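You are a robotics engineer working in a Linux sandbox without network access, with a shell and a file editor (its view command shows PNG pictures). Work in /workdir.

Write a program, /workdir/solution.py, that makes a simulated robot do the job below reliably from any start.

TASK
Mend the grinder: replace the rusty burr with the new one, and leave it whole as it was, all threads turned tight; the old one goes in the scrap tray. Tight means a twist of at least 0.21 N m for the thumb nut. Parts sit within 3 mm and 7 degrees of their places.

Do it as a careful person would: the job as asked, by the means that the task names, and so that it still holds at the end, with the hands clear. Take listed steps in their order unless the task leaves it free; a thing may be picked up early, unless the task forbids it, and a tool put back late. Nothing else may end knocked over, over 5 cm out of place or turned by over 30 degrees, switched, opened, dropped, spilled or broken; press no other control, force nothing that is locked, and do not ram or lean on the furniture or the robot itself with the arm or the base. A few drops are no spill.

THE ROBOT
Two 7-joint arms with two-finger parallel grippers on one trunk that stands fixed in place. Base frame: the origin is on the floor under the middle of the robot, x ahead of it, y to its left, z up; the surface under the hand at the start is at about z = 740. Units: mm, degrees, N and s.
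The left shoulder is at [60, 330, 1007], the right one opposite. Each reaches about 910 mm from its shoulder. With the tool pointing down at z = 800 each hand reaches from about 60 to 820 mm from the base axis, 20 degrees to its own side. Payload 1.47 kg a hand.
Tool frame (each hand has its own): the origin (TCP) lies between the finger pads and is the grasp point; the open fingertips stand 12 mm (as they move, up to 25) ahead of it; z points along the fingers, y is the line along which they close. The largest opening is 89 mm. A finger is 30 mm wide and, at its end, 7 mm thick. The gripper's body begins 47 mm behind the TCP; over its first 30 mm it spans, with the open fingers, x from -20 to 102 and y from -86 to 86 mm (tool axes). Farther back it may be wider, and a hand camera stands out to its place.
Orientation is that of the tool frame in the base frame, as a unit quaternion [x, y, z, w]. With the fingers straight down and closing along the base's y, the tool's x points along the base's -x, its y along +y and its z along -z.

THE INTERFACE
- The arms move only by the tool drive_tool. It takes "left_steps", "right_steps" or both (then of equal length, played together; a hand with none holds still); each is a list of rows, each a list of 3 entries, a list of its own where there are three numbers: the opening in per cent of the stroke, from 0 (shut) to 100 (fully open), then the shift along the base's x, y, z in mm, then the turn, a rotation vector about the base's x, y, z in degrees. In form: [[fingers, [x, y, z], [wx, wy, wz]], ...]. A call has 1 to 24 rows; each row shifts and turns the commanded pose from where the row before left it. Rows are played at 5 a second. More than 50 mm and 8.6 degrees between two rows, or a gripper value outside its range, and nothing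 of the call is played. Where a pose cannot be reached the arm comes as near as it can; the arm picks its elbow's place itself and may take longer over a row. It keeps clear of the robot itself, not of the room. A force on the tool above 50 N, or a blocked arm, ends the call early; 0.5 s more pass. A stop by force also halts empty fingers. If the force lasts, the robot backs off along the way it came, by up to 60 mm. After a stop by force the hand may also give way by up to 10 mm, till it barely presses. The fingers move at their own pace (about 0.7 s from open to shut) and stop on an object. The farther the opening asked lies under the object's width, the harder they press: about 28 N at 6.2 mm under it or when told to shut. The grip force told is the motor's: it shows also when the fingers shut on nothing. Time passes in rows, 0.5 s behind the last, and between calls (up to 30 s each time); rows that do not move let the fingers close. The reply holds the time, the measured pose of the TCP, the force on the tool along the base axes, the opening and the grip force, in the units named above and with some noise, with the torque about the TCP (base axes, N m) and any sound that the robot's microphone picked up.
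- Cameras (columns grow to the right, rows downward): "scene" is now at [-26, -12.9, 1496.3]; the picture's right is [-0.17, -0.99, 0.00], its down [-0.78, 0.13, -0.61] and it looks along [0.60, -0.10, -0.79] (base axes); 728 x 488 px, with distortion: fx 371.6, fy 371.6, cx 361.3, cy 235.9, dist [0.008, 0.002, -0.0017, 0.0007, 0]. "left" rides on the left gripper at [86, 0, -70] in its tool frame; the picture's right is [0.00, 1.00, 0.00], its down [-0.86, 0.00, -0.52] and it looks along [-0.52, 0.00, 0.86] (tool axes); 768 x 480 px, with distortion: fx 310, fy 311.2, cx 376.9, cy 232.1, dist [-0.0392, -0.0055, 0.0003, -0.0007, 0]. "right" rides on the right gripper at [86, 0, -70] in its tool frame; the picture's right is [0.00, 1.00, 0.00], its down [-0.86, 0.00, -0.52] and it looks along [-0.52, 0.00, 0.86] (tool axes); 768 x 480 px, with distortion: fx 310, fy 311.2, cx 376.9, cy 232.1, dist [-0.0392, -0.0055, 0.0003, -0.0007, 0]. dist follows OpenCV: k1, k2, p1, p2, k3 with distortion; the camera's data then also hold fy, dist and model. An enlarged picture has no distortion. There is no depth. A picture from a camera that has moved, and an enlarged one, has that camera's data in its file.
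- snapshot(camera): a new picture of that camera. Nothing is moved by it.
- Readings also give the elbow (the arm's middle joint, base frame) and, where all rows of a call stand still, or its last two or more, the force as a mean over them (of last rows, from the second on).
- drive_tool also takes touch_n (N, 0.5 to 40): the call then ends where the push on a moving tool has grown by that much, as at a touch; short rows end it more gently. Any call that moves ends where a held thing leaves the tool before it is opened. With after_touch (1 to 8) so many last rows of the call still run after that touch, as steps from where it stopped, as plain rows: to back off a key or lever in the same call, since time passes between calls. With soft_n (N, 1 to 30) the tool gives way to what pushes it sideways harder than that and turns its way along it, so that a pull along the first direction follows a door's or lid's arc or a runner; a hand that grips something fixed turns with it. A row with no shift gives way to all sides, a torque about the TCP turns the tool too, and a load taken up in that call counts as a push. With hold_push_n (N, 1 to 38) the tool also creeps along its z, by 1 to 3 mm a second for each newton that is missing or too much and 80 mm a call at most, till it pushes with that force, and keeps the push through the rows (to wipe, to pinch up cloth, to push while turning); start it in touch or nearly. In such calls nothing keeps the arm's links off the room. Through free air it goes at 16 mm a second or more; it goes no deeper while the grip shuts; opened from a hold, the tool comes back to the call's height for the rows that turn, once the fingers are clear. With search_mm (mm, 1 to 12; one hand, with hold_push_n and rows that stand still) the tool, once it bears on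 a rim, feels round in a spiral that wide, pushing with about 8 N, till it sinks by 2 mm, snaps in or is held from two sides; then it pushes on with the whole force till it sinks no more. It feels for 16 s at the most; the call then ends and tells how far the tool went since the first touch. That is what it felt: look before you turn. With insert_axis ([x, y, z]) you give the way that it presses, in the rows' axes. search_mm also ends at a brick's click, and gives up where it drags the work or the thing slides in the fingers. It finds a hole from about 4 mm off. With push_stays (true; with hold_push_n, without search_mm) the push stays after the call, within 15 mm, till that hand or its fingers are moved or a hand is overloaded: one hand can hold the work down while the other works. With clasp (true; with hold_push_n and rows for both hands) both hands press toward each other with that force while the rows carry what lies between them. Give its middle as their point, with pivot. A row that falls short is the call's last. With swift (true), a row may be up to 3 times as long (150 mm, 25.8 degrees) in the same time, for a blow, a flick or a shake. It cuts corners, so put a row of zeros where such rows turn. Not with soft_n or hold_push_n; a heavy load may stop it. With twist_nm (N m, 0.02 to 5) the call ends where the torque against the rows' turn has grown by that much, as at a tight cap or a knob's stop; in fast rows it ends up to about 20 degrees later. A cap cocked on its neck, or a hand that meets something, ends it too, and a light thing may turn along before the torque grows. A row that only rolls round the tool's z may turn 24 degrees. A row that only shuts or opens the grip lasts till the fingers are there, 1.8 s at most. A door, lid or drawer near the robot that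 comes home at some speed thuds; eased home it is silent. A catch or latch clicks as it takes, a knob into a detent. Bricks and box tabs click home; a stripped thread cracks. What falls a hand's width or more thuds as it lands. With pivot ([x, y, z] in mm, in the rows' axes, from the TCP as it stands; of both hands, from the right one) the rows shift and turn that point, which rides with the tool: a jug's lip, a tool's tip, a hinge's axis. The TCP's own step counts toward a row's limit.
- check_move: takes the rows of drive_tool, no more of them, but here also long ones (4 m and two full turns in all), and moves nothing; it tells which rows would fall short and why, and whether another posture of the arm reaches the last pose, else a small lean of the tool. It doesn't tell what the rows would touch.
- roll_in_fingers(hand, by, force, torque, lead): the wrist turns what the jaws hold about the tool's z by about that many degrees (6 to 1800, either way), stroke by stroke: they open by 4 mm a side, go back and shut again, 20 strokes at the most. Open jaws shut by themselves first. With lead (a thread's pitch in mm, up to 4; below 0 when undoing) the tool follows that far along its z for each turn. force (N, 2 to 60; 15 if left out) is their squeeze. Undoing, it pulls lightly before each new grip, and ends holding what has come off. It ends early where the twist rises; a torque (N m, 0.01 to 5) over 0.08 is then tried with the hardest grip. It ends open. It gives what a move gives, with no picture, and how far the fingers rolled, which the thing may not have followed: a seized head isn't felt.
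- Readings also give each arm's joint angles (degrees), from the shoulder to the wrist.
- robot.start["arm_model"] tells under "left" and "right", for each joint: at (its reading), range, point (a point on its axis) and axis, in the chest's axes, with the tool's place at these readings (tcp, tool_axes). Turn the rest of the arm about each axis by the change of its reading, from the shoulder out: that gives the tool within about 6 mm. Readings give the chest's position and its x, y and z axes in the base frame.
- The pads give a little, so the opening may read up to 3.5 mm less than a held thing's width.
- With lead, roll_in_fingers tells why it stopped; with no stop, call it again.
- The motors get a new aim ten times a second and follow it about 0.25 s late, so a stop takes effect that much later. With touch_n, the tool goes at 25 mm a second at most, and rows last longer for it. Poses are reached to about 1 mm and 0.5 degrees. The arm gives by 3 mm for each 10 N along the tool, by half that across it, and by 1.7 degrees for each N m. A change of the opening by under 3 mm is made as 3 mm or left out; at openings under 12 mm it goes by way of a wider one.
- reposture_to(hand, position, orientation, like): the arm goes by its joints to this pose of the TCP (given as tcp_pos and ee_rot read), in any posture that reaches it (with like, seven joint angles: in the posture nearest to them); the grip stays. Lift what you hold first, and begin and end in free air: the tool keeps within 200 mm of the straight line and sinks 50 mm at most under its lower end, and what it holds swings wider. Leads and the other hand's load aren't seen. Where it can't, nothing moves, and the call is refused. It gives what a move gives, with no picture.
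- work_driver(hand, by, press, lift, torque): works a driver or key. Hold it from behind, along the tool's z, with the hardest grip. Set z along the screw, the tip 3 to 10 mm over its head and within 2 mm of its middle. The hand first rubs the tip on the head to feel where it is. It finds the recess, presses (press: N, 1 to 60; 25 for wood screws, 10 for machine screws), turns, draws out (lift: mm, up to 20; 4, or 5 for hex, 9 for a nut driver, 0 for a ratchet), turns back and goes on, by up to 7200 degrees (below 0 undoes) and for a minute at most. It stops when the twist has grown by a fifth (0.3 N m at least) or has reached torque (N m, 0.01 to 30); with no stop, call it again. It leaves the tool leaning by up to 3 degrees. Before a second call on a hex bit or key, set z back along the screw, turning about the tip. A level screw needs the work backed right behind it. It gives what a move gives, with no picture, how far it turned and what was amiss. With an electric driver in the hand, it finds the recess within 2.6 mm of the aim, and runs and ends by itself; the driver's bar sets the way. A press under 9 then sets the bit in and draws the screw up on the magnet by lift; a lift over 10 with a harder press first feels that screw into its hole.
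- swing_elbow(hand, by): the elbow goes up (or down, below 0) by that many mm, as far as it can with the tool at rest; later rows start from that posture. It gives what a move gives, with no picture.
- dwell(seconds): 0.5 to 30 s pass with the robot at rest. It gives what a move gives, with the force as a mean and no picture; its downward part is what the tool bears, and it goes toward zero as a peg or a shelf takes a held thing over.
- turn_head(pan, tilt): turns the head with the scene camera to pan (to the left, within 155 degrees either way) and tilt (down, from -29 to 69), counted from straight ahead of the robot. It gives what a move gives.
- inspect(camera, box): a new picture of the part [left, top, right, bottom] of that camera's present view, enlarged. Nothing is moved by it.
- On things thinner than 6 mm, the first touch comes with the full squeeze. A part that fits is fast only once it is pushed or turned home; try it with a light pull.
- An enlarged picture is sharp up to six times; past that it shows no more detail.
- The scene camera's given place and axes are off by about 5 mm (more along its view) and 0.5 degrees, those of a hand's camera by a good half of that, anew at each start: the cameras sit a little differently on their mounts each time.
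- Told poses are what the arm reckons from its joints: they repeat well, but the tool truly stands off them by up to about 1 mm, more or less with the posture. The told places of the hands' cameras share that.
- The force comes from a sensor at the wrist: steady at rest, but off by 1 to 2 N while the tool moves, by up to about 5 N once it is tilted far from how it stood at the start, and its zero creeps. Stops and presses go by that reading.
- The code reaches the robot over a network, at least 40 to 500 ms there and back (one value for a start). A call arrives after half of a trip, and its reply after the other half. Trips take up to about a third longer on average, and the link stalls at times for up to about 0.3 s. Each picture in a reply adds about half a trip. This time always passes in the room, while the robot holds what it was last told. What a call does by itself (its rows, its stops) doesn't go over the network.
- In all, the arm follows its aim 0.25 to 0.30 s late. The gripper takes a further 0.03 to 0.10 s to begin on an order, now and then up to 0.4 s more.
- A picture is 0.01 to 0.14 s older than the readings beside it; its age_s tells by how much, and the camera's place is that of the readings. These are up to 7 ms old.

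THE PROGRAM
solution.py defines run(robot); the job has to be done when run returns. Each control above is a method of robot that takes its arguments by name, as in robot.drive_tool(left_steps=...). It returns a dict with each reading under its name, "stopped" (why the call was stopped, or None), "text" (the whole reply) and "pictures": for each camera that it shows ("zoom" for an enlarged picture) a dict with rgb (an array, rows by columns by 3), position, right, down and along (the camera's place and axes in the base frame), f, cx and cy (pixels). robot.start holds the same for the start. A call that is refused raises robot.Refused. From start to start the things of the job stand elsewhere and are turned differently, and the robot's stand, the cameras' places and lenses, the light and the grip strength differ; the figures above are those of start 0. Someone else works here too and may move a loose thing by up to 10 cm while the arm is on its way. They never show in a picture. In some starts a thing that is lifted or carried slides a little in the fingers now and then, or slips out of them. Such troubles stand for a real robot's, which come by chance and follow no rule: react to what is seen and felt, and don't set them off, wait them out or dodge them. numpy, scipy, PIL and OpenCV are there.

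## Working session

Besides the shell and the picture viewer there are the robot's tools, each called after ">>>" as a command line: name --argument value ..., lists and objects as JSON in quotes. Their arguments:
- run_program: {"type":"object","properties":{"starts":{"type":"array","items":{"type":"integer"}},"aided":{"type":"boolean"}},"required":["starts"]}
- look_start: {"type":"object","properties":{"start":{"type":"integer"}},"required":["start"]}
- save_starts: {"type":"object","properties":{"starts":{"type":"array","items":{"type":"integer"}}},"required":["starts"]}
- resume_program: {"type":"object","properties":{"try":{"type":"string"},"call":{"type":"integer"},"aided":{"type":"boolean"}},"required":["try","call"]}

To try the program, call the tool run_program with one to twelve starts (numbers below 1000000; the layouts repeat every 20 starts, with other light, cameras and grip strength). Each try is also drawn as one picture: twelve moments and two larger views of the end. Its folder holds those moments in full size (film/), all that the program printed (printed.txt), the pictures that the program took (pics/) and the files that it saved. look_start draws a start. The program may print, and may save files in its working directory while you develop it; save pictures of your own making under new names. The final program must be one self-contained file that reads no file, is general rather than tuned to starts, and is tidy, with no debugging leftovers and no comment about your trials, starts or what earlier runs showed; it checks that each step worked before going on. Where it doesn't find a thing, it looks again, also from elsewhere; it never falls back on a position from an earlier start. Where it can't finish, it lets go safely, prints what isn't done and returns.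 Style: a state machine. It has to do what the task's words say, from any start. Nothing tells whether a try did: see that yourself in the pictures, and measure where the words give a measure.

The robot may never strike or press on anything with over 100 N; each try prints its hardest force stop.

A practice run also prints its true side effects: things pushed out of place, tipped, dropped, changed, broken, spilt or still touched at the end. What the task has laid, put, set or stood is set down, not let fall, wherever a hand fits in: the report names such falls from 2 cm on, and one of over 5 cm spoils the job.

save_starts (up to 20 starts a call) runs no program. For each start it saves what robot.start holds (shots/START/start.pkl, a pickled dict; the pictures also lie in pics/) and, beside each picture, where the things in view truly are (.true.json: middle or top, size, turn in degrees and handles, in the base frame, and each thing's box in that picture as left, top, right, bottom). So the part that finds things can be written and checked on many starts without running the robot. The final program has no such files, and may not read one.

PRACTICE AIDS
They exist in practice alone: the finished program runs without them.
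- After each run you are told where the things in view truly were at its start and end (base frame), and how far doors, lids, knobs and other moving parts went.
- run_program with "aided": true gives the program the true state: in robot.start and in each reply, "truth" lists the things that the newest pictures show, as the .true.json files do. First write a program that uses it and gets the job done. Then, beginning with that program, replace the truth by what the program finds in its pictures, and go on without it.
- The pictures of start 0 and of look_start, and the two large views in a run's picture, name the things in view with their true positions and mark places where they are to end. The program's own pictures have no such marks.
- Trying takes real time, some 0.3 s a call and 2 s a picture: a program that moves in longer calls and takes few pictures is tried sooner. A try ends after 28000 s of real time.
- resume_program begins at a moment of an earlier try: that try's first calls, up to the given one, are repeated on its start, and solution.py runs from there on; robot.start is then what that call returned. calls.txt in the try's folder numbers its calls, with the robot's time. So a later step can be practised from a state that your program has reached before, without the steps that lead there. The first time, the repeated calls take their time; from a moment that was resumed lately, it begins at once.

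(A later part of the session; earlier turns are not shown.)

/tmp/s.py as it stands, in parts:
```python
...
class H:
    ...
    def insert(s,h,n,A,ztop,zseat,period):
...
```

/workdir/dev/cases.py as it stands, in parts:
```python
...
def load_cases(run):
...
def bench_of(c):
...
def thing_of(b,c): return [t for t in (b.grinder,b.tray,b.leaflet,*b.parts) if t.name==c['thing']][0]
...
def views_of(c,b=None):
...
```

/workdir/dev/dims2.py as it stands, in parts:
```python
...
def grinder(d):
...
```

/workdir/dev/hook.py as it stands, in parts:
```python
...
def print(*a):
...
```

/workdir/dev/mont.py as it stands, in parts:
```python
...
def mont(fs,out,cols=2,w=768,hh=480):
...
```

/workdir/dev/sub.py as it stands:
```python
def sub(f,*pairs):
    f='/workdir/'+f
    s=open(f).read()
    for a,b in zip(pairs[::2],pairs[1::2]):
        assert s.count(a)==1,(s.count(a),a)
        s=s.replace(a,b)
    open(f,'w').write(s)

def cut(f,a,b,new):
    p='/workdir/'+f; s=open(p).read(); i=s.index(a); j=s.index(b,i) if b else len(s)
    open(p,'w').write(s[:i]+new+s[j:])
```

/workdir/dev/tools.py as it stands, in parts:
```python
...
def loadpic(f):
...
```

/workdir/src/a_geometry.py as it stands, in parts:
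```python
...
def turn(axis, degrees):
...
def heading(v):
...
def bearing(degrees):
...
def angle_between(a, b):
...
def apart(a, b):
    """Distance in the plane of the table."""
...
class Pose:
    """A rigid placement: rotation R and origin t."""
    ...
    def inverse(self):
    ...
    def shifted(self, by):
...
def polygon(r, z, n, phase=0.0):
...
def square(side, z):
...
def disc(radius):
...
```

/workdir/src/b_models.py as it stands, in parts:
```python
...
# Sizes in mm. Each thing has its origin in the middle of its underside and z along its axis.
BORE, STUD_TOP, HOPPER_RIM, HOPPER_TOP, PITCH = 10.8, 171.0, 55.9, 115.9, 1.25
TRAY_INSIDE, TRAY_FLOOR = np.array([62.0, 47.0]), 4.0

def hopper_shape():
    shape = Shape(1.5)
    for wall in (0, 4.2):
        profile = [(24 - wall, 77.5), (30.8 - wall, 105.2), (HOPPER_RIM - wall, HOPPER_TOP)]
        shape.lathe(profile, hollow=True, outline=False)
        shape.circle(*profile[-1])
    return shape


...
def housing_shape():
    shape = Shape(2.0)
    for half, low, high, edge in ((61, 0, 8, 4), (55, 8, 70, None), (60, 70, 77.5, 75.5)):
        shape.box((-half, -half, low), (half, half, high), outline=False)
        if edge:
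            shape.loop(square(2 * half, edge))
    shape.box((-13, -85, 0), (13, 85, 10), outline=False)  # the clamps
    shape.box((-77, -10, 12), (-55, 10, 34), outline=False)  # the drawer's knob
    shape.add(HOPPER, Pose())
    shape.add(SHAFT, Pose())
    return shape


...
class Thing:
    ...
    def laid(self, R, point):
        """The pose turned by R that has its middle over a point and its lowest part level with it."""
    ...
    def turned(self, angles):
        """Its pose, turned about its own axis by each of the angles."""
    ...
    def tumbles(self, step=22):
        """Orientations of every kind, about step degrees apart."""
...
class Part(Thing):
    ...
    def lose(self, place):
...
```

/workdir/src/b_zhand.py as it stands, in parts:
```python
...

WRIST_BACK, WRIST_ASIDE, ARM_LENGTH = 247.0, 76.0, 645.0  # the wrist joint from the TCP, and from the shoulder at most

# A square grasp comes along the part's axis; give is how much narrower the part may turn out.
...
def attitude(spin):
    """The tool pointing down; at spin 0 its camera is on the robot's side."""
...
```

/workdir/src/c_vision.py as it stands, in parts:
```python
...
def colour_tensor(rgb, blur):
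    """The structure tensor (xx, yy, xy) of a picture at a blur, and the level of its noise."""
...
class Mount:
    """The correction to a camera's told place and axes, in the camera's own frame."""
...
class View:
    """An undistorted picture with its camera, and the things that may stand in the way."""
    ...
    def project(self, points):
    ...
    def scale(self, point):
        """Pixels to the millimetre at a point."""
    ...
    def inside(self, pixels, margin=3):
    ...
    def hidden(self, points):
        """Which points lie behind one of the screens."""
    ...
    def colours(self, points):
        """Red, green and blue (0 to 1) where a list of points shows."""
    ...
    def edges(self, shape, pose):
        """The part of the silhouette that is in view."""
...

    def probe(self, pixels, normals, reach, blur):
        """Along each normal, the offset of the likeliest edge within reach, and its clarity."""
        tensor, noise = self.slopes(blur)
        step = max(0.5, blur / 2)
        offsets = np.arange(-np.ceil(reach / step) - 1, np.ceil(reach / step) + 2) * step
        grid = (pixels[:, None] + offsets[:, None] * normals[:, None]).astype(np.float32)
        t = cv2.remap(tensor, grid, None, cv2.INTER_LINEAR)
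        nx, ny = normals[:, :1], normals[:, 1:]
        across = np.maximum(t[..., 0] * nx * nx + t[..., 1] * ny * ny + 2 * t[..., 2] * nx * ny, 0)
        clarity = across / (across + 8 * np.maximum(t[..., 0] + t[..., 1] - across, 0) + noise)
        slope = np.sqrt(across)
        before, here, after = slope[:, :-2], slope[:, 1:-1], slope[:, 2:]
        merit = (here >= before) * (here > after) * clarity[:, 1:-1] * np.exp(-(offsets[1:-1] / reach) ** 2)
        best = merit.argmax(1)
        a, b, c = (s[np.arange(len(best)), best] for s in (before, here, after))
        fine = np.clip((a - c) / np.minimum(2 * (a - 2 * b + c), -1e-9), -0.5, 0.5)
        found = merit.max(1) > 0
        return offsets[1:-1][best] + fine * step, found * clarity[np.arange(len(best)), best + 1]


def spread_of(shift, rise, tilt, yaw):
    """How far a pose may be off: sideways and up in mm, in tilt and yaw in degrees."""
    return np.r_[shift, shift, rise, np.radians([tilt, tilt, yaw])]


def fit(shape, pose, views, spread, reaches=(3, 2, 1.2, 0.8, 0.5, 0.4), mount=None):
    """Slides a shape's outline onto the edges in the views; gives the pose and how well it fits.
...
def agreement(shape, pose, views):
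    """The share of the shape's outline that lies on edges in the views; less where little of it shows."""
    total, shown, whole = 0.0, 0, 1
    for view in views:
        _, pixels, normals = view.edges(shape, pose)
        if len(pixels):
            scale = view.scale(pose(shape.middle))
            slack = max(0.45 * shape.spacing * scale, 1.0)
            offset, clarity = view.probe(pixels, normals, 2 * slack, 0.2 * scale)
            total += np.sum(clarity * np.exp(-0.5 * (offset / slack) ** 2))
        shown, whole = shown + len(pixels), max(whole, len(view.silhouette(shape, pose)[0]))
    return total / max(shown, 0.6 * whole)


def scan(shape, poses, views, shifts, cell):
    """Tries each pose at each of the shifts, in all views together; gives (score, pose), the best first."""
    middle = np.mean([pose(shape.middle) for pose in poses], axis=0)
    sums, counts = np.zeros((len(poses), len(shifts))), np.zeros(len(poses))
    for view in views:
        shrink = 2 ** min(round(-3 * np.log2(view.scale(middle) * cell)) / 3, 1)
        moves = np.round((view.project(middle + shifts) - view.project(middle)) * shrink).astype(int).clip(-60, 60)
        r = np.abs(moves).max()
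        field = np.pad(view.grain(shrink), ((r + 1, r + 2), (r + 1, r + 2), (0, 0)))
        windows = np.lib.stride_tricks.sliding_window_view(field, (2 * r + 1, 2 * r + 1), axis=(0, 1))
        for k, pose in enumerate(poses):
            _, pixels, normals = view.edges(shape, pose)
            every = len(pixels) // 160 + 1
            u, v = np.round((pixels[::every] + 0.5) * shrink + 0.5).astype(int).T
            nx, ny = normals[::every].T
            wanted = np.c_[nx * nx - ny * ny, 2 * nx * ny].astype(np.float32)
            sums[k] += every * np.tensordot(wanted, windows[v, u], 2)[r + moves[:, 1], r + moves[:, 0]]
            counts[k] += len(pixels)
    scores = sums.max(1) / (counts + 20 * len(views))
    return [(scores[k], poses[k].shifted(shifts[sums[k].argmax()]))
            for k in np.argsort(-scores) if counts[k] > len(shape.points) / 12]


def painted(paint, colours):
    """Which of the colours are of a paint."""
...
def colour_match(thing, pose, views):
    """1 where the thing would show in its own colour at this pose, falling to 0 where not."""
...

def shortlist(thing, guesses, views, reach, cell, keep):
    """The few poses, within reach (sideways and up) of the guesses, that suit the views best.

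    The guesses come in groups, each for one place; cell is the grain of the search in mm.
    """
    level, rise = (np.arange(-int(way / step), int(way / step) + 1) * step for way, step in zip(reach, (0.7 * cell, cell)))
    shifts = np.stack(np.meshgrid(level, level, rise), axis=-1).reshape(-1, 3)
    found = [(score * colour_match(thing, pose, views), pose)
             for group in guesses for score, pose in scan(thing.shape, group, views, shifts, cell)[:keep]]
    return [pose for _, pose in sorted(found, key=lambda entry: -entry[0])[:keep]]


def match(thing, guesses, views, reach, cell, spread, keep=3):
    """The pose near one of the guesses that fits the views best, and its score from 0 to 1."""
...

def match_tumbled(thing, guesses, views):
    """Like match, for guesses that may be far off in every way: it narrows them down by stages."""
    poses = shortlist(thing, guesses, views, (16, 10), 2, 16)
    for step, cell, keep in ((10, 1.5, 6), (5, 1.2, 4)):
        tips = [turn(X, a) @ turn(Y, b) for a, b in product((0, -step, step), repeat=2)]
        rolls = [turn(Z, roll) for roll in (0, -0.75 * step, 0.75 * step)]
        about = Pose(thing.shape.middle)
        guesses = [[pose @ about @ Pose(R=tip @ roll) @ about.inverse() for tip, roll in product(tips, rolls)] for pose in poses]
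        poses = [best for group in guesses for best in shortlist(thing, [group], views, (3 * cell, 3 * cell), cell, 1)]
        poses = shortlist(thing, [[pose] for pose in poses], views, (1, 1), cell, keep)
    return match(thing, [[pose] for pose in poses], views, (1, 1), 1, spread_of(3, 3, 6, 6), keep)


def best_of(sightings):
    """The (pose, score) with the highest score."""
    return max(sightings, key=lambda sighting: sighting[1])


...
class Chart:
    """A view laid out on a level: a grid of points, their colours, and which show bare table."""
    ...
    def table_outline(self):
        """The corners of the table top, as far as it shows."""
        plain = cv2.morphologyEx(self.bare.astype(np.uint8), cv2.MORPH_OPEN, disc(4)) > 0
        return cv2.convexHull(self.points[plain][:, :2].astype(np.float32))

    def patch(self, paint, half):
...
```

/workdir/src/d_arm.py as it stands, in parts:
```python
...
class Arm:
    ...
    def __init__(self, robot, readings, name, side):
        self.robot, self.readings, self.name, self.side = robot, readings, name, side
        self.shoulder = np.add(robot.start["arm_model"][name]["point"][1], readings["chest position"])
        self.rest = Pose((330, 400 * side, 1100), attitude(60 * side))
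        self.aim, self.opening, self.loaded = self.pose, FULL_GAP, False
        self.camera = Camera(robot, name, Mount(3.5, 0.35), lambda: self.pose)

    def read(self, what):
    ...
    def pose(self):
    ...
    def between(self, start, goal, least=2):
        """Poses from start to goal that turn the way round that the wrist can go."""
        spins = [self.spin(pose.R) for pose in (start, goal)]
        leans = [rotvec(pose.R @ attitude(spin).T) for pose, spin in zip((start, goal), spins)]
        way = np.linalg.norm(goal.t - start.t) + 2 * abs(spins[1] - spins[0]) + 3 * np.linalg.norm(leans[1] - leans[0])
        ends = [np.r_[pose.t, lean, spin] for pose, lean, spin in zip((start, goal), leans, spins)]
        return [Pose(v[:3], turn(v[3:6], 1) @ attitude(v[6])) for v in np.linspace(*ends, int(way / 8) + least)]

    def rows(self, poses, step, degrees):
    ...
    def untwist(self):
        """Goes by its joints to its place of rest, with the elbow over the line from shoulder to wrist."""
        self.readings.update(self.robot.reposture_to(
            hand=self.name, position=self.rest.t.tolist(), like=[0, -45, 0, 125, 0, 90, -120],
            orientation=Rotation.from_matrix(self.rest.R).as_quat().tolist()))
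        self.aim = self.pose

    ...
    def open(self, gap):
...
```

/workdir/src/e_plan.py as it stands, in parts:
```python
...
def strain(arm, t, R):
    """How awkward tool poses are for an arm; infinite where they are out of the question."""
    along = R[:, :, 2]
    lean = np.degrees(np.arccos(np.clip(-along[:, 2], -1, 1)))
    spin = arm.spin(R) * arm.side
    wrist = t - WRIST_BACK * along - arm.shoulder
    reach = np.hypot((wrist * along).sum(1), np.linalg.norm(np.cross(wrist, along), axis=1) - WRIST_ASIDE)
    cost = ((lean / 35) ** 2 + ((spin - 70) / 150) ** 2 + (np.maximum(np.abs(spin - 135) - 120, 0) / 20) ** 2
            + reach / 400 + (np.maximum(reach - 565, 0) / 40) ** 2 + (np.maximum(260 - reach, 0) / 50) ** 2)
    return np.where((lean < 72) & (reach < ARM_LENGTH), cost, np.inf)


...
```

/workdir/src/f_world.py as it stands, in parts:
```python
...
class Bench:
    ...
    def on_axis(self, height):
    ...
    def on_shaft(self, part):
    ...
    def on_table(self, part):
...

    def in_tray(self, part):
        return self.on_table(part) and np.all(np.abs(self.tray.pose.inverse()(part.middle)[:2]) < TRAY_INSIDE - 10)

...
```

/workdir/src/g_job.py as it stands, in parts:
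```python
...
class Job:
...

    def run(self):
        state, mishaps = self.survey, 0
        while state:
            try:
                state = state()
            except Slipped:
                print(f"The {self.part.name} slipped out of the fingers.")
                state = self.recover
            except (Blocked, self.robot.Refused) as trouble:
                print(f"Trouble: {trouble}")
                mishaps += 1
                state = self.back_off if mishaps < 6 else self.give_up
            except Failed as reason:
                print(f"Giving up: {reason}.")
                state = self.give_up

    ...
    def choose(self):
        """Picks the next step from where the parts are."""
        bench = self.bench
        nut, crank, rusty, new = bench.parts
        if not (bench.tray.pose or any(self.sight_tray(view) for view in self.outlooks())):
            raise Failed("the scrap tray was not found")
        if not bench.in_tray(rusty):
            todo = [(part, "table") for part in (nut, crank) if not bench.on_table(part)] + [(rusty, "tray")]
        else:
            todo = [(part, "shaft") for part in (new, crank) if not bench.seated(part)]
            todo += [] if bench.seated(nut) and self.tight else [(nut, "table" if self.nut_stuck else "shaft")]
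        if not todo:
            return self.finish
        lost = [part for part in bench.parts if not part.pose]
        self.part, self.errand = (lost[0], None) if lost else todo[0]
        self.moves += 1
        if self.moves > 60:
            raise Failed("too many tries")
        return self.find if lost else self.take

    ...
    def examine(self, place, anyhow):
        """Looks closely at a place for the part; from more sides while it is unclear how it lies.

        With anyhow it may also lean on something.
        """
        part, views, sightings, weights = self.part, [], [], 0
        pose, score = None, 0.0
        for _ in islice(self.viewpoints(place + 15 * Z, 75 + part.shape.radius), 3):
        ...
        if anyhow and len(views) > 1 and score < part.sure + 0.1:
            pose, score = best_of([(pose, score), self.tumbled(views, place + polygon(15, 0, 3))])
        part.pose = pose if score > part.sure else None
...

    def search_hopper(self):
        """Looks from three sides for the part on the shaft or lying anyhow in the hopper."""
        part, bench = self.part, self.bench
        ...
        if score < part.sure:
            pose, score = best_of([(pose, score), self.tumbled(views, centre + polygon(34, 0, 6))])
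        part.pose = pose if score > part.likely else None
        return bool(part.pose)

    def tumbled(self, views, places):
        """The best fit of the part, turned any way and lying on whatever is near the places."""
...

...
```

View /tmp/a.png

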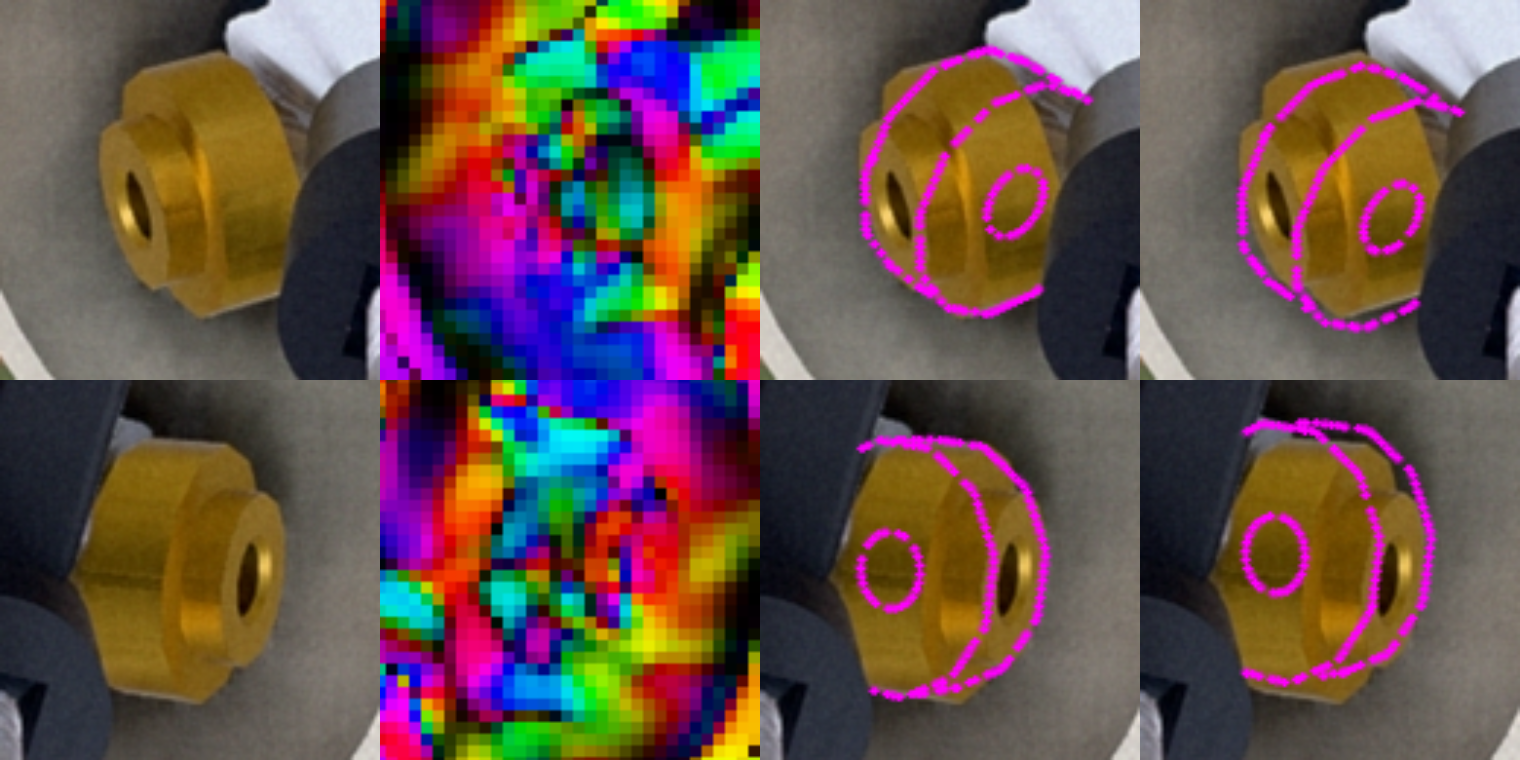

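```bash
cd /workdir && cat > /tmp/t14.py <<'E'
import sys; sys.path.insert(0,'/workdir/dev')
from cases import *
MODE=None
def grain(self, shrink):
    if (shrink,MODE) not in self._grains:
        small = cv2.resize(self.rgb.astype(np.float32), None, fx=shrink, fy=shrink, interpolation=cv2.INTER_AREA if shrink < 1 else cv2.INTER_LINEAR)
        tensor, noise = colour_tensor(small, 1.0)
        xx, yy, xy = np.moveaxis(tensor, 2, 0)
        e=xx+yy
        if MODE=='d1': e=cv2.dilate(e,disc(1))
        if MODE=='d2': e=cv2.dilate(e,disc(2))
        if MODE=='b2': e=(e+cv2.GaussianBlur(e,(0,0),2))/2
        if MODE=='b3': e=(e+cv2.GaussianBlur(e,(0,0),3))/2
        self._grains[shrink,MODE] = np.dstack([xx - yy, 2 * xy]) / (e + 2 * noise)[..., None]
    return self._grains[shrink,MODE]
View.grain=grain
half=int(sys.argv[1])
for i,c in enumerate(pickle.load(open('/workdir/dev/tumbles.pkl','rb'))):
    if i%2!=half or c['k'] in(47,70,63): continue
    b=bench_of(c); part=thing_of(b,c); part.pose=None; vs=views_of(c,b); t=time.time(); true=Pose(*c['true'])
    for v in vs:
        def mk(v,f=v.edges,cache={}):
            cache={}
            def e(shape,pose):
                k=(pose.t.tobytes(),pose.R.tobytes())
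                if k not in cache: cache[k]=f(shape,pose)
                return cache[k]
            return e
        v.edges=mk(v)
    places=b.on_axis(106)+polygon(28,0,8) if c['k']!=54 else np.array([488,72,745.])+polygon(15,0,3)
    guesses = [[part.laid(R, place) for R in part.tumbles()] for place in places]
    out=[]
    for cell in ((2,1.3,1) if part is b.nut else (2,1.5)):
      for MODE in ('', 'd1','d2','b2','b3'):
        L=shortlist(part,guesses,vs,(14,10),cell,30)
        near=[k for k,p in enumerate(L) if np.linalg.norm(p(part.shape.middle)-true(part.shape.middle))<7 and angle_between(p.axis,true.axis)<22]
        out.append('%s%s:%s'%(cell,MODE,near[0] if near else '-'))
    print(c['name'],part.name,' '.join(out),flush=True)
E
export OMP_NUM_THREADS=1 OPENBLAS_NUM_THREADS=1; (python /tmp/t14.py 0 > /tmp/o0 2>&1 & python /tmp/t14.py 1 > /tmp/o1 2>&1; wait); cat /tmp/o0 /tmp/o1
```

```text
026_start0 45 rusty burr 2:0 2d1:0 2d2:0 2b2:0 2b3:0 1.5:0 1.5d1:0 1.5d2:0 1.5b2:0 1.5b3:0
026_start2 51 new burr 2:0 2d1:0 2d2:0 2b2:0 2b3:1 1.5:0 1.5d1:0 1.5d2:0 1.5b2:0 1.5b3:1
026_start3 51 rusty burr 2:0 2d1:0 2d2:0 2b2:0 2b3:0 1.5:0 1.5d1:0 1.5d2:0 1.5b2:0 1.5b3:0
026_start5 53 rusty burr 2:0 2d1:0 2d2:0 2b2:0 2b3:0 1.5:0 1.5d1:0 1.5d2:0 1.5b2:0 1.5b3:0
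026_start6 38 rusty burr 2:0 2d1:0 2d2:0 2b2:0 2b3:0 1.5:0 1.5d1:0 1.5d2:0 1.5b2:0 1.5b3:0
023_start10 97 thumb nut 2:- 2d1:- 2d2:- 2b2:- 2b3:- 1.3:- 1.3d1:- 1.3d2:- 1.3b2:- 1.3b3:- 1:- 1d1:- 1d2:- 1b2:- 1b3:-
022_start1 54 thumb nut 2:0 2d1:0 2d2:0 2b2:0 2b3:0 1.3:0 1.3d1:0 1.3d2:0 1.3b2:0 1.3b3:0 1:0 1d1:0 1d2:0 1b2:0 1b3:0
026_start2 41 new burr 2:1 2d1:0 2d2:1 2b2:1 2b3:1 1.5:1 1.5d1:1 1.5d2:1 1.5b2:1 1.5b3:1
026_start3 37 rusty burr 2:0 2d1:0 2d2:0 2b2:0 2b3:0 1.5:0 1.5d1:0 1.5d2:0 1.5b2:0 1.5b3:0
026_start3 59 rusty burr 2:5 2d1:2 2d2:2 2b2:4 2b3:4 1.5:3 1.5d1:1 1.5d2:1 1.5b2:1 1.5b3:1
026_start7 41 new burr 2:0 2d1:3 2d2:5 2b2:0 2b3:0 1.5:0 1.5d1:0 1.5d2:0 1.5b2:0 1.5b3:0
026_start7 64 new burr 2:0 2d1:0 2d2:0 2b2:0 2b3:0 1.5:0 1.5d1:0 1.5d2:0 1.5b2:0 1.5b3:0
026_start9 41 new burr 2:0 2d1:0 2d2:0 2b2:0 2b3:0 1.5:0 1.5d1:0 1.5d2:0 1.5b2:0 1.5b3:0
023_start10 102 thumb nut 2:- 2d1:- 2d2:- 2b2:- 2b3:- 1.3:- 1.3d1:- 1.3d2:- 1.3b2:- 1.3b3:- 1:- 1d1:- 1d2:- 1b2:- 1b3:-
```

```bash
cd /workdir && python - <<'E'
import sys; sys.path.insert(0,'dev')
from sub import *
sub('src/c_vision.py',"    scores = sums.max(1) / (counts + 20 * len(views))\n","    scores = sums.max(1) / np.sqrt(counts + 1)\n")
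E
sed -i "s/for MODE in ('', 'd1','d2','b2','b3'):/for MODE in ('', 'd1'):/" /tmp/t14.py
export OMP_NUM_THREADS=1 OPENBLAS_NUM_THREADS=1; (python /tmp/t14.py 0 > /tmp/o0 2>&1 & python /tmp/t14.py 1 > /tmp/o1 2>&1; wait); cat /tmp/o0 /tmp/o1
```

```text
026_start0 45 rusty burr 2:0 2d1:0 1.5:0 1.5d1:0
026_start2 51 new burr 2:0 2d1:0 1.5:0 1.5d1:0
026_start3 51 rusty burr 2:0 2d1:0 1.5:0 1.5d1:0
026_start5 53 rusty burr 2:0 2d1:0 1.5:0 1.5d1:0
026_start6 38 rusty burr 2:0 2d1:0 1.5:0 1.5d1:0
023_start10 97 thumb nut 2:- 2d1:- 1.3:- 1.3d1:- 1:- 1d1:-
022_start1 54 thumb nut 2:6 2d1:0 1.3:0 1.3d1:0 1:0 1d1:0
026_start2 41 new burr 2:0 2d1:0 1.5:1 1.5d1:1
026_start3 37 rusty burr 2:0 2d1:0 1.5:0 1.5d1:0
026_start3 59 rusty burr 2:3 2d1:1 1.5:1 1.5d1:1
026_start7 41 new burr 2:2 2d1:3 1.5:0 1.5d1:0
026_start7 64 new burr 2:0 2d1:0 1.5:0 1.5d1:0
026_start9 41 new burr 2:0 2d1:0 1.5:0 1.5d1:0
023_start10 102 thumb nut 2:- 2d1:- 1.3:- 1.3d1:- 1:- 1d1:-
```

```bash
cd /workdir && cat > /tmp/t15.py <<'E'
import sys; sys.path.insert(0,'/workdir/dev')
from cases import *
def scan2(thing, poses, views, shifts, cell, wp, we):
    shape=thing.shape
    middle = np.mean([pose(shape.middle) for pose in poses], axis=0)
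    sums = np.zeros((len(poses), len(shifts)))
    for view in views:
        shrink = 2 ** min(round(-3 * np.log2(view.scale(middle) * cell)) / 3, 1)
        moves = np.round((view.project(middle + shifts) - view.project(middle)) * shrink).astype(int).clip(-60, 60)
        r = np.abs(moves).max()
        st=cv2.resize(np.where(painted(thing.paint,view.smooth),1.,-1.).astype(np.float32),None,fx=shrink,fy=shrink,interpolation=cv2.INTER_AREA)
        field = np.pad(st, ((r + 1, r + 2), (r + 1, r + 2)))
        windows = np.lib.stride_tricks.sliding_window_view(field, (2 * r + 1, 2 * r + 1), axis=(0, 1))
        for k, pose in enumerate(poses):
            pts=pose(shape.surface); px=view.project(pts); ok=view.inside(px)&~view.hidden(pts)
            u,v=np.unique(np.round((px[ok]+.5)*shrink+.5).astype(int),axis=0).T
            sums[k]+=windows[v,u].sum(0)[r + moves[:, 1], r + moves[:, 0]]
    s=sums.max(1)
    return [(s[k], poses[k].shifted(shifts[sums[k].argmax()])) for k in np.argsort(-s)]
for i,c in enumerate(pickle.load(open('/workdir/dev/tumbles.pkl','rb'))):
    if c['k'] not in(97,54): continue
    b=bench_of(c); part=thing_of(b,c); part.pose=None; vs=views_of(c,b); t=time.time(); true=Pose(*c['true'])
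    print(len(part.shape.surface))
    places=b.on_axis(106)+polygon(28,0,8) if c['k']!=54 else np.array([488,72,745.])+polygon(15,0,3)
    for cell in (2,1.3):
        t=time.time()
        lv=np.arange(-14,15,1.); shifts=np.stack(np.meshgrid(lv,lv,np.arange(-10,11,1.)),-1).reshape(-1,3)
        F=sorted([e for place in places for e in scan2(part,[part.laid(R,place) for R in part.tumbles()],vs,shifts,cell,1,0)[:10]],key=lambda e:-e[0])
        print(cell,'%.0fs'%(time.time()-t),[(round(s),(p(part.shape.middle)-true(part.shape.middle)).round().astype(int).tolist(),round(angle_between(p.axis,true.axis))) for s,p in F[:8]])
        mid=F[0][1](part.shape.middle)
        lv=np.arange(-5,6,1.); shifts=np.stack(np.meshgrid(lv,lv,lv),-1).reshape(-1,3)
        F=scan2(part,[Pose(mid-R@part.shape.middle,R) for R in part.tumbles(12)],vs,shifts,cell,1,0)
        print('   ',[(round(s),(p(part.shape.middle)-true(part.shape.middle)).round().astype(int).tolist(),round(angle_between(p.axis,true.axis))) for s,p in F[:8]])
        F=scan(part.shape,[Pose(mid-R@part.shape.middle,R) for R in part.tumbles(12)],vs,shifts,cell/1.5)
        print('  edges ',[(round(s,1),(p(part.shape.middle)-true(part.shape.middle)).round().astype(int).tolist(),round(angle_between(p.axis,true.axis))) for s,p in F[:8]])
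E
python /tmp/t15.py
```

```text
1320
2 19s [(121, [0, -1, -3], 8), (116, [1, -1, -1], 26), (115, [2, -1, 1], 8), (113, [1, 1, -1], 19), (113, [2, 1, 1], 164), (112, [1, -1, -2], 170), (111, [1, -2, -4], 38), (108, [1, 0, -2], 30)]
    [(183, [-1, -1, -5], 12), (182, [1, 0, -1], 6), (180, [-1, -1, -5], 7), (179, [1, 0, -1], 14), (174, [0, -2, -3], 19), (171, [1, 0, -1], 18), (169, [-1, -1, -5], 18), (165, [1, 0, -1], 13)]
  edges  [(np.float64(10.4), [3, 0, -1], 96), (np.float64(10.0), [3, 0, -1], 49), (np.float64(9.9), [1, 0, -3], 95), (np.float64(9.8), [2, 1, -1], 83), (np.float64(9.8), [3, 1, 0], 84), (np.float64(9.7), [0, 0, -2], 95), (np.float64(9.7), [2, -1, 1], 72), (np.float64(9.7), [3, 1, 2], 52)]
1.3 22s [(399, [-1, 0, -4], 8), (396, [0, 0, -2], 8), (367, [2, -1, -2], 170), (366, [2, 0, 0], 164), (366, [2, 0, -3], 170), (361, [1, -2, -1], 26), (360, [0, 1, -2], 19), (358, [1, -1, 0], 17)]
    [(497, [0, 0, -2], 7), (490, [-1, 0, -2], 6), (476, [0, 0, -2], 12), (460, [0, 0, -2], 14), (457, [0, 1, -3], 18), (453, [1, 0, 0], 13), (450, [2, 0, -1], 174), (448, [1, -1, -1], 18)]
  edges  [(np.float64(10.2), [2, 0, 1], 96), (np.float64(9.7), [0, 0, 1], 7), (np.float64(9.6), [4, 1, 1], 84), (np.float64(9.5), [0, -1, -3], 6), (np.float64(9.4), [2, 0, -2], 95), (np.float64(9.3), [4, 1, 0], 83), (np.float64(9.1), [3, 0, -2], 106), (np.float64(9.1), [2, 0, 0], 108)]
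1320
2 6s [(318, [7, -1, 0], 2), (314, [8, -4, -1], 21), (311, [7, -1, 0], 25), (310, [6, 1, 9], 144), (310, [9, -2, 6], 25), (308, [10, -4, 1], 21), (307, [9, -2, 2], 28), (307, [6, 0, 6], 36)]
    [(326, [8, -2, 3], 12), (323, [8, -2, -1], 2), (321, [8, -2, 3], 10), (321, [8, -2, -1], 22), (319, [8, -2, -1], 25), (319, [8, -2, 3], 14), (317, [8, -2, -1], 14), (315, [8, -2, 3], 24)]
  edges  [(np.float64(15.5), [2, -1, 0], 14), (np.float64(15.3), [2, 1, 0], 12), (np.float64(15.0), [2, 1, 0], 17), (np.float64(14.8), [2, 1, -3], 2), (np.float64(14.6), [2, -1, -2], 25), (np.float64(14.4), [2, -2, -3], 21), (np.float64(14.3), [2, 1, 0], 24), (np.float64(14.1), [2, -2, -3], 10)]
1.3 5s [(720, [10, -3, -3], 21), (712, [6, 0, 6], 2), (695, [6, 0, 6], 25), (695, [5, -1, 3], 111), (695, [5, -2, 5], 159), (691, [7, -3, 7], 28), (687, [8, -1, 8], 36), (686, [-1, -1, 4], 178)]
    [(678, [10, -2, 0], 24), (662, [9, -5, 1], 14), (660, [10, -2, 0], 27), (660, [10, -2, 0], 38), (658, [9, -4, 2], 17), (655, [9, -3, -1], 36), (655, [10, -2, 0], 12), (655, [10, -3, 2], 28)]
  edges  [(np.float64(9.9), [5, 0, -4], 24), (np.float64(9.5), [5, -4, -8], 14), (np.float64(9.3), [5, 0, -4], 12), (np.float64(9.1), [5, 2, -2], 27), (np.float64(9.1), [5, -1, 0], 25), (np.float64(8.7), [5, -3, -3], 28), (np.float64(7.9), [5, 1, -7], 2), (np.float64(7.8), [5, -1, -2], 155)]
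```

```bash
cd /workdir && python - <<'E'
import sys; sys.path.insert(0,'dev')
from sub import *
sub('src/c_vision.py','''    def probe(self, pixels, normals, reach, blur):
''','''    def template(self, shape, pose, shrink):
        """Cells of the shrunk picture, and the grain that the shape would give them."""
        _, pixels, normals = self.edges(shape, pose)
        every = len(pixels) // 160 + 1
        nx, ny = normals[::every].T
        return np.round((pixels[::every] + 0.5) * shrink - 0.5), every * np.c_[nx * nx - ny * ny, 2 * nx * ny]

    def probe(self, pixels, normals, reach, blur):
''',
'''def spread_of(''','''class Stain(View):
    """A view reduced to where a paint shows: a shape suits it by covering that paint and nothing else."""

    def __init__(self, view, paint):
        vars(self).update(vars(view))
        self.marks = np.where(painted(paint, view.smooth), 1, -1).astype(np.float32)

    def grain(self, shrink):
        return cv2.resize(self.marks, None, fx=shrink, fy=shrink, interpolation=cv2.INTER_AREA)[..., None]

    def template(self, shape, pose, shrink):
        points = pose(shape.surface)
        points = points[self.inside(self.project(points)) & ~self.hidden(points)]
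        cells = np.unique(np.round((self.project(points) + 0.5) * shrink - 0.5), axis=0)
        return cells, np.ones((len(cells), 1))


def spread_of(''',
'''            _, pixels, normals = view.edges(shape, pose)
            every = len(pixels) // 160 + 1
            u, v = np.round((pixels[::every] + 0.5) * shrink + 0.5).astype(int).T
            nx, ny = normals[::every].T
            wanted = np.c_[nx * nx - ny * ny, 2 * nx * ny].astype(np.float32)
            sums[k] += every * np.tensordot(wanted, windows[v, u], 2)[r + moves[:, 1], r + moves[:, 0]]
            counts[k] += len(pixels)
''','''            cells, wanted = view.template(shape, pose, shrink)
            u, v = cells.astype(int).T + 1
            sums[k] += np.tensordot(wanted.astype(np.float32), windows[v, u], 2)[r + moves[:, 1], r + moves[:, 0]]
            counts[k] += np.linalg.norm(wanted, axis=1).sum()
''',
'''        plain = cv2.morphologyEx(self.bare.astype(np.uint8), cv2.MORPH_OPEN, disc(4)) > 0
        return cv2.convexHull(self.points[plain][:, :2].astype(np.float32))
''','''        _, patches = cv2.connectedComponents(cv2.morphologyEx(self.bare.astype(np.uint8), cv2.MORPH_OPEN, disc(4)))
        areas = np.bincount(patches.ravel()) * (np.arange(patches.max() + 1) > 0)
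        return cv2.convexHull(self.points[areas[patches] > areas.max() / 10][:, :2].astype(np.float32))
''')
cut('src/c_vision.py','def match_tumbled(','def best_of(','''def match_tumbled(thing, places, views):
    """Like match, for a thing that lies near one of the places and may be turned any way."""
    guesses = [[thing.laid(R, place) for R in thing.tumbles()] for place in places]
    poses = shortlist(thing, guesses, views, (15, 10), 2, 10)
    if thing.paint is is_brass:  # its edges are too faint to go by alone
        poses += shortlist(thing, guesses, [Stain(view, thing.paint) for view in views], (15, 10), 1.4, 6)
    middle = Pose(thing.shape.middle)
    for step, cell in ((10, 1.3), (5, 0.9)):
        turns = [Pose(R=Rotation.from_rotvec(w, degrees=True).as_matrix()) for w in product((0, -step, step), repeat=3)]
        poses = [best for pose in poses for best in shortlist(
            thing, [[pose @ middle @ nudge @ middle.inverse() for nudge in turns]], views, (3.1 * cell,) * 2, cell, 1)]
    return match(thing, [[pose] for pose in poses], views, (0, 0), 0.8, spread_of(3, 3, 6, 6), len(poses))


''')
E
grep -n "match(" src/*.py | cut -c1-190
cat > /tmp/t10.py <<'E'
import sys; sys.path.insert(0,'/workdir/dev')
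from cases import *
half=int(sys.argv[1])
for i,c in enumerate(pickle.load(open('/workdir/dev/tumbles.pkl','rb'))):
    if i%2!=half: continue
    b=bench_of(c); part=thing_of(b,c); part.pose=None; vs=views_of(c,b); t=time.time(); true=Pose(*c['true'])
    places=b.on_axis(106)+polygon(28,0,8) if c['k']!=54 else np.array([488,72,745.])+polygon(15,0,3)
    p,s=match_tumbled(part,places,vs)
    print(c['name'],part.name,'%.2f'%s,(p(part.shape.middle)-true(part.shape.middle)).round(),round(angle_between(p.axis,true.axis)),'%.0fs'%(time.time()-t),flush=True)
E
export OMP_NUM_THREADS=1 OPENBLAS_NUM_THREADS=1; (python /tmp/t10.py 0 > /tmp/o0 2>&1 & python /tmp/t10.py 1 > /tmp/o1 2>&1; wait); cat /tmp/o0 /tmp/o1
```

```text
src/c_vision.py:237:def colour_match(thing, pose, views):
src/c_vision.py:253:    found = [(score * colour_match(thing, pose, views), pose)
src/c_vision.py:258:def match(thing, guesses, views, reach, cell, spread, keep=3):
src/c_vision.py:263:        best = best_of([best, (pose, score * colour_match(thing, pose, views))])
src/c_vision.py:278:    return match(thing, [[pose] for pose in poses], views, (0, 0), 0.8, spread_of(3, 3, 6, 6), len(poses))
src/c_vision.py:300:        pose, _ = match(Thing("hopper", HOPPER, 360), [guesses], [view], 40, 0.8, spread_of(3, 3, 0.1, 0.1), len(guesses))
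src/c_vision.py:314:    pose, score = match(Thing("hopper", HOPPER, 360), [[grinder]], [view], 5, 0.6, spread_of(2, 0.01, 0.01, 0.01))
src/g_job.py:424:        pose, score = match(thing, guesses, [view], 24 * cell, cell, spread_of(20, 2, 0.3, 8), keep=5)
src/g_job.py:447:            pose, score = match(part, guesses, views, 1.5, 1.2, spread_of(1, 1, 0.3, 3))
src/g_job.py:492:            pose, score = match(part, guesses, [view], 0.5, 0.8, spread_of(0.3, 3, 2, 4), keep=4)
src/g_job.py:495:            pose, score = match(part, [part.turned((0, -4, 4, -8, 8))], [view], 8, 0.8, spread_of(3, 0.5, 2, 6))
src/g_job.py:511:        pose, score = match(part, [guesses], [view], 4, 0.8, spread_of(3, 3, 5, 5), keep=4)
src/g_job.py:516:            slid = match(part, guesses, [wide], 15, 1.3, spread_of(4, 6, 8, 8), keep=8)
src/g_job.py:579:            found = [match(part, [part.lyings(rest, place)], [view], 15 + 0.7 * part.shape.radius, 1.3,
src/g_job.py:604:        pose, score = match(part, threaded, views, 1, 1.3, spread_of(1, 3, 3, 5))
src/g_job.py:615:        pose, score = match(part, guesses, views, 20, 2, spread_of(6, 10, 15, 15), keep=5)
src/g_job.py:619:            return best_of([(pose, score), match(part, guesses, views, 9, 1.4, spread_of(6, 10, 15, 15), keep=8)])
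026_start0 45 rusty burr 0.68 [0. 0. 0.] 0 15s
026_start2 51 new burr 0.63 [-0.  0. -0.] 0 16s
026_start3 51 rusty burr 0.71 [-0.  0.  0.] 0 14s
026_start5 53 rusty burr 0.66 [ 0.  0. -0.] 0 19s
026_start6 38 rusty burr 0.77 [-0. -0.  0.] 0 21s
026_start7 47 new burr 0.59 [ 0. -0.  0.] 0 19s
026_start7 70 new burr 0.75 [ 0.  0. -0.] 0 19s
023_start10 97 thumb nut 0.56 [0. 0. 0.] 0 46s
022_start1 54 thumb nut 0.71 [ 0. -0.  0.] 2 18s
026_start2 41 new burr 0.65 [0. 0. 0.] 0 16s
026_start3 37 rusty burr 0.64 [0. 0. 0.] 0 15s
026_start3 59 rusty burr 0.66 [-0.  0.  0.] 0 16s
026_start5 63 rusty burr 0.67 [ 0. -0.  0.] 0 16s
026_start7 41 new burr 0.60 [-0. -0. -0.] 0 22s
026_start7 64 new burr 0.74 [0. 0. 0.] 0 19s
026_start9 41 new burr 0.81 [-0. -0.  0.] 0 14s
023_start10 102 thumb nut 0.53 [-0. -0. -0.] 0 36s
```

```bash
cd /workdir && python - <<'E'
import sys; sys.path.insert(0,'dev')
from sub import *
cut('src/c_vision.py','def shortlist(','def best_of(','''def shortlist(thing, guesses, views, radius, rise, cell, keep):
    """The few poses, within a radius and a rise of the guesses, that suit the views best.

    The guesses come in groups, each for one place; cell is the grain of the search in mm.
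    """
    level, up = (step * np.arange(-np.ceil(way / step), np.ceil(way / step) + 1)
                 for way, step in ((radius, 0.7 * cell), (rise, cell)))
    shifts = np.stack(np.meshgrid(level, level, up), axis=-1).reshape(-1, 3)
    found = [(pose, score * colour_match(thing, pose, views))
             for group in guesses for pose, score in scan(thing.shape, group, views, shifts, cell)[:keep]]
    return [pose for pose, _ in sorted(found, key=lambda sighting: -sighting[1])[:keep]]


def match(thing, guesses, views, radius, cell, spread, keep=3):
    """The pose near one of the guesses that fits the views best, and its score from 0 to 1."""
    best = (None, 0.0)
    for pose in shortlist(thing, guesses, views, radius, 0, cell, keep):
        pose, score = fit(thing.shape, pose, views, spread, np.geomspace(2.5 * cell, 0.4 * thing.shape.spacing, 7))
        best = best_of([best, (pose, score * colour_match(thing, pose, views))])
    return best


def match_tumbled(thing, places, views):
    """Like match, for a thing that lies near one of the places and may be turned any way."""
    size, middle = max(thing.shape.radius / 30, 1), Pose(thing.shape.middle)
    guesses = [[thing.laid(R, place) for R in thing.tumbles()] for place in places]
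    poses = shortlist(thing, guesses, views, 15 * size, 10 * size, 2 * size, 10)
    if thing.paint is is_brass:  # its inner edges are too faint to go by
        poses += shortlist(thing, guesses, [Stain(view, thing.paint) for view in views], 15, 10, 1.4, 6)
    for step, cell in ((10, 1.3 * size), (5, 0.9 * size)):
        nudges = [middle @ Pose(R=turn(w, step)) @ middle.inverse() for w in product((0, -1, 1), repeat=3)]
        groups = [[pose @ nudge for nudge in nudges] for pose in poses]
        poses = [pose for group in groups for pose in shortlist(thing, [group], views, 3 * cell, 3 * cell, cell, 1)]
    return match(thing, [[pose] for pose in poses], views, 0, 0.8 * size, spread_of(3, 3, 6, 6), len(poses))


''')
sub('src/c_vision.py','''gives (score, pose), the best first."""
    middle''','''gives (pose, score), the best first."""
    middle''','''    return [(scores[k], poses[k].shifted(shifts[sums[k].argmax()]))
''','''    return [(poses[k].shifted(shifts[sums[k].argmax()]), scores[k])
''','.clip(-60, 60)','.clip(-99, 99)')
cut('src/g_job.py','    def tumbled(','\n\ndef run(','')
sub('src/g_job.py',
'self.tumbled(views, place + polygon(15, 0, 3))','match_tumbled(part, place + polygon(18, 4, 4), views)',
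'''            pose, score = best_of([(pose, score), self.tumbled(views, centre + polygon(34, 0, 6))])
''','''            places = [polygon(max(26, 0.9 * part.shape.radius), HOPPER_TOP - 10, 8)]
            places += [square(96, HOUSING_TOP)] if part is bench.nut else []
            pose, score = best_of([(pose, score), match_tumbled(part, bench.grinder.pose(np.vstack(places)), views)])
''',
'lying anyhow in the hopper."""','lying anyhow in or under the hopper."""',
'''        if not todo:
            return self.finish
''','''        if bench.adrift(nut):
            todo = [(part, "table") for part in (crank, nut) if not bench.on_table(part)]
        if not todo:
            return self.finish
''',
'''            pose, score = match(part, [part.turned((0, -4, 4, -8, 8))], [view], 8, 0.8, spread_of(3, 0.5, 2, 6))
        if score > part.sure:
            part.pose = pose
        else:
            part.lose(part.middle)
        return score > part.sure
''','''            half = 9 if part is bench.crank else part.period / 2
            pose, score = match(part, [part.turned(np.arange(-half, half, 3.75))], [view], 8, 0.8,
                                spread_of(3, 0.5, 2, 6), keep=4)
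        if score > (part.likely if bench.adrift(part) else part.sure):
            part.pose = pose
        else:
            part.lose(part.middle)
        return bool(part.pose)
''')
sub('src/f_world.py','''    def in_tray(self, part):
''','''    def adrift(self, part):
        """Whether the part lies loose on the grinder."""
        return bool(part.pose) and not (self.on_table(part) or self.on_shaft(part))

    def in_tray(self, part):
''')
sub('src/b_models.py','''BORE, STUD_TOP, HOPPER_RIM, HOPPER_TOP, PITCH = 10.8, 171.0, 55.9, 115.9, 1.25
''','''HOUSING_TOP, HOPPER_TOP, STUD_TOP = 77.5, 115.9, 171.0
HOPPER_RIM, BORE, PITCH = 55.9, 10.8, 1.25
''','[(24 - wall, 77.5),','[(24 - wall, HOUSING_TOP),','(60, 70, 77.5, 75.5)','(60, 70, HOUSING_TOP, 75.5)')
sub('src/b_zhand.py','''WRIST_BACK, WRIST_ASIDE, ARM_LENGTH = 247.0, 76.0, 645.0  # the wrist joint from the TCP, and from the shoulder at most
''','''WRIST_BACK, WRIST_ASIDE = 247.0, 76.0  # where the wrist joint lies from the TCP
ARM_LENGTH = 645.0  # from the shoulder to the wrist joint, at most
ELBOW_ROOM = 330.0  # with the wrist nearer to the shoulder than this, the elbow swings back behind the robot
''')
sub('src/d_arm.py','Pose((330, 400 * side, 1100)','Pose((410, 400 * side, 1100)','like=[0, -45, 0, 125, 0, 90, -120]','like=[0, -20, 0, 110, 0, 90, -120]',
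'''        """Poses from start to goal that turn the way round that the wrist can go."""''',
'''        """Poses from start to goal that turn the way round that the wrist can go, and skirt the shoulder."""''',
'''        return [Pose(v[:3], turn(v[3:6], 1) @ attitude(v[6])) for v in np.linspace(*ends, int(way / 8) + least)]
''','''        poses = [Pose(v[:3], turn(v[3:6], 1) @ attitude(v[6])) for v in np.linspace(*ends, int(way / 8) + least)]
        room = min(ELBOW_ROOM, apart(start.t, self.shoulder), apart(goal.t, self.shoulder))
        return [pose.shifted(max(room - apart(pose.t, self.shoulder), 0) * bearing(heading(pose.t - self.shoulder)))
                for pose in poses]
''')
sub('src/e_plan.py','''    return np.where((lean < 72) & (reach < ARM_LENGTH), cost, np.inf)
''','''    roomy = np.hypot(wrist[:, 0], wrist[:, 1]) > np.interp(wrist[:, 2], (0, 300), (0.65 * ELBOW_ROOM, 0.92 * ELBOW_ROOM))
    return np.where((lean < 72) & (reach < ARM_LENGTH) & roomy, cost, np.inf)
''')
E
tail -22 src/g_job.py; cat dev/cover.py | head -40; cat > /tmp/t16.py <<'E'
import sys; sys.path.insert(0,'/workdir/dev')
from cases import *
for run in ('026_start7','026_start2','026_start8','024_start21'):
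    c=load_cases(run)[0]; d=c['dir']
    f=sorted(glob.glob(d+'/pics/*_zoom.png'))[1]
    o=Chart(View(loadpic(f),Mount(1,1)),740).table_outline()[:,0]
    print(run,o.min(0),o.max(0),[cv2.pointPolygonTest(o,(200,y),True).__round__() for y in (-400,-200,0,200,400)])
E
python /tmp/t16.py
```

```text
    def search_hopper(self):
        """Looks from three sides for the part on the shaft or lying anyhow in or under the hopper."""
        part, bench = self.part, self.bench
        centre = bench.on_axis(HOPPER_TOP + 15)
        views = [self.look([centre], 60 + part.shape.radius) for _ in islice(self.viewpoints(centre + 45 * Z, 95), 3)]
        for view in views:
            view.told = view.told @ Pose(hopper_offset(view, bench.grinder.pose))
        threaded = [[upright(bench.on_axis(height), bench.crank_yaw + yaw) for height in np.arange(part.seat, STUD_TOP, 3)
                     for yaw in np.arange(0, part.period, np.degrees(3.5 / part.shape.radius))]]
        pose, score = match(part, threaded, views, 1, 1.3, spread_of(1, 3, 3, 5))
        if score < part.sure:
            places = [polygon(max(26, 0.9 * part.shape.radius), HOPPER_TOP - 10, 8)]
            places += [square(96, HOUSING_TOP)] if part is bench.nut else []
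            pose, score = best_of([(pose, score), match_tumbled(part, bench.grinder.pose(np.vstack(places)), views)])
        part.pose = pose if score > part.likely else None
        return bool(part.pose)



def run(robot):
    Job(robot).run()
import sys; sys.path.insert(0,'/workdir/dev')
from cases import *
class A:
    def __init__(s,side): s.side=side; s.shoulder=np.array([60,330*side,1007.]); s.name='LR'[side<0]
    spin=Arm.spin
arms=[A(1),A(-1)]
def reaches(arm,poses):
    t=np.array([p.t for p in poses]); R=np.array([p.R for p in poses])
    c=strain(arm,t,R); sp=arm.spin(R)*arm.side
    return np.isfinite(c).all() and (sp>-25).all() and (sp<290).all()
def layouts():
    out=[]
    for run in ('022_start1','022_start4','022_start7','019_start8'):
        cs=load_cases(run); c=[c for c in cs if c['who']=='strays' or c['who']=='examine'][0]
        ol=[c['outline'] for c in load_cases('022_start1') if 'outline' in c][0]
        out.append((c,ol))
    return out
def sample(b,part,rng,rmax):
    ter=b.terrain(0,without=part)
    while True:
        r=rng.uniform(70,rmax); p=b.on_axis(0)+r*bearing(rng.uniform(0,360))
        pose=part.laid(turn(Z,rng.uniform(0,360))@part.rests[rng.integers(len(part.rests))],p)
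        if ter.room(pose(part.shape.sparse))>-0.5: return pose
if __name__=='__main__':
    k=int(sys.argv[1]); n=int(sys.argv[2]); rng=np.random.default_rng(1); L=layouts(); bad=[]; t0=time.time()
    for i in range(n):
        c,ol=L[i%4]; b=bench_of(c); b.outline=ol; b.crank_yaw=-90
        for p in b.parts: p.pose=None
        part=b.parts[k]; part.pose=sample(b,part,rng,170)
        goals=b.table_places(part,arms); t=time.time()
        plan=first_feasible(plans(part.pose,goals,arms,part.grasps,b.level),part,part.pose,b.terrain(2,without=part),reaches)
        if not plan:
            plan=first_feasible(plans(part.pose,goals,arms,list(rough_grasps(part)),b.level),part,part.pose,b.terrain(2,without=part),reaches)
            if plan: print('rough',(part.middle-b.on_axis(0))[:2].round(),round(part.pose.tilt),plan.grasp.width,round(180-(part.pose@plan.grasp.tool).tilt))
        if not plan: bad.append(((part.middle-b.on_axis(0))[:2].round().astype(int).tolist(),round(part.pose.tilt),round(time.time()-t)))
    print(part.name,len(bad),'/',n,bad,'%.0fs'%(time.time()-t0))
026_start7 [ 159. -585.] [1002.  669.] [24, 30, 36, 40, 30]
026_start2 [ 183. -594.] [1008.  654.] [14, 15, 16, 17, 16]
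026_start8 [ 156. -639.] [999. 612.] [30, 43, 39, 33, 28]
024_start21 [ 195. -582.] [1041.  696.] [-1, 2, 5, 5, 5]
```

```bash
cd /workdir && python - <<'E'
s=open('/workdir/src/g_job.py').read().replace('\n\n\n\ndef run','\n\n\ndef run'); open('/workdir/src/g_job.py','w').write(s)
E
cat > /tmp/t16.py <<'E'
import sys; sys.path.insert(0,'/workdir/dev')
from cases import *
ims=[]
for run in ('026_start7','026_start8'):
    d='/workdir/runs/'+run
    f=sorted(glob.glob(d+'/pics/*_zoom.png'))[1]
    ch=Chart(View(loadpic(f),Mount(1,1)),740)
    a=(ch.colours[::-1,::-1,::-1]*255).astype(np.uint8).copy(); m=a.copy(); m[~ch.bare[::-1,::-1]]=(255,0,255)
    ims+=[a,m]
mont(ims,'/tmp/a.png',2,600,380)
E
python /tmp/t16.py
```

```text
(no output)
```

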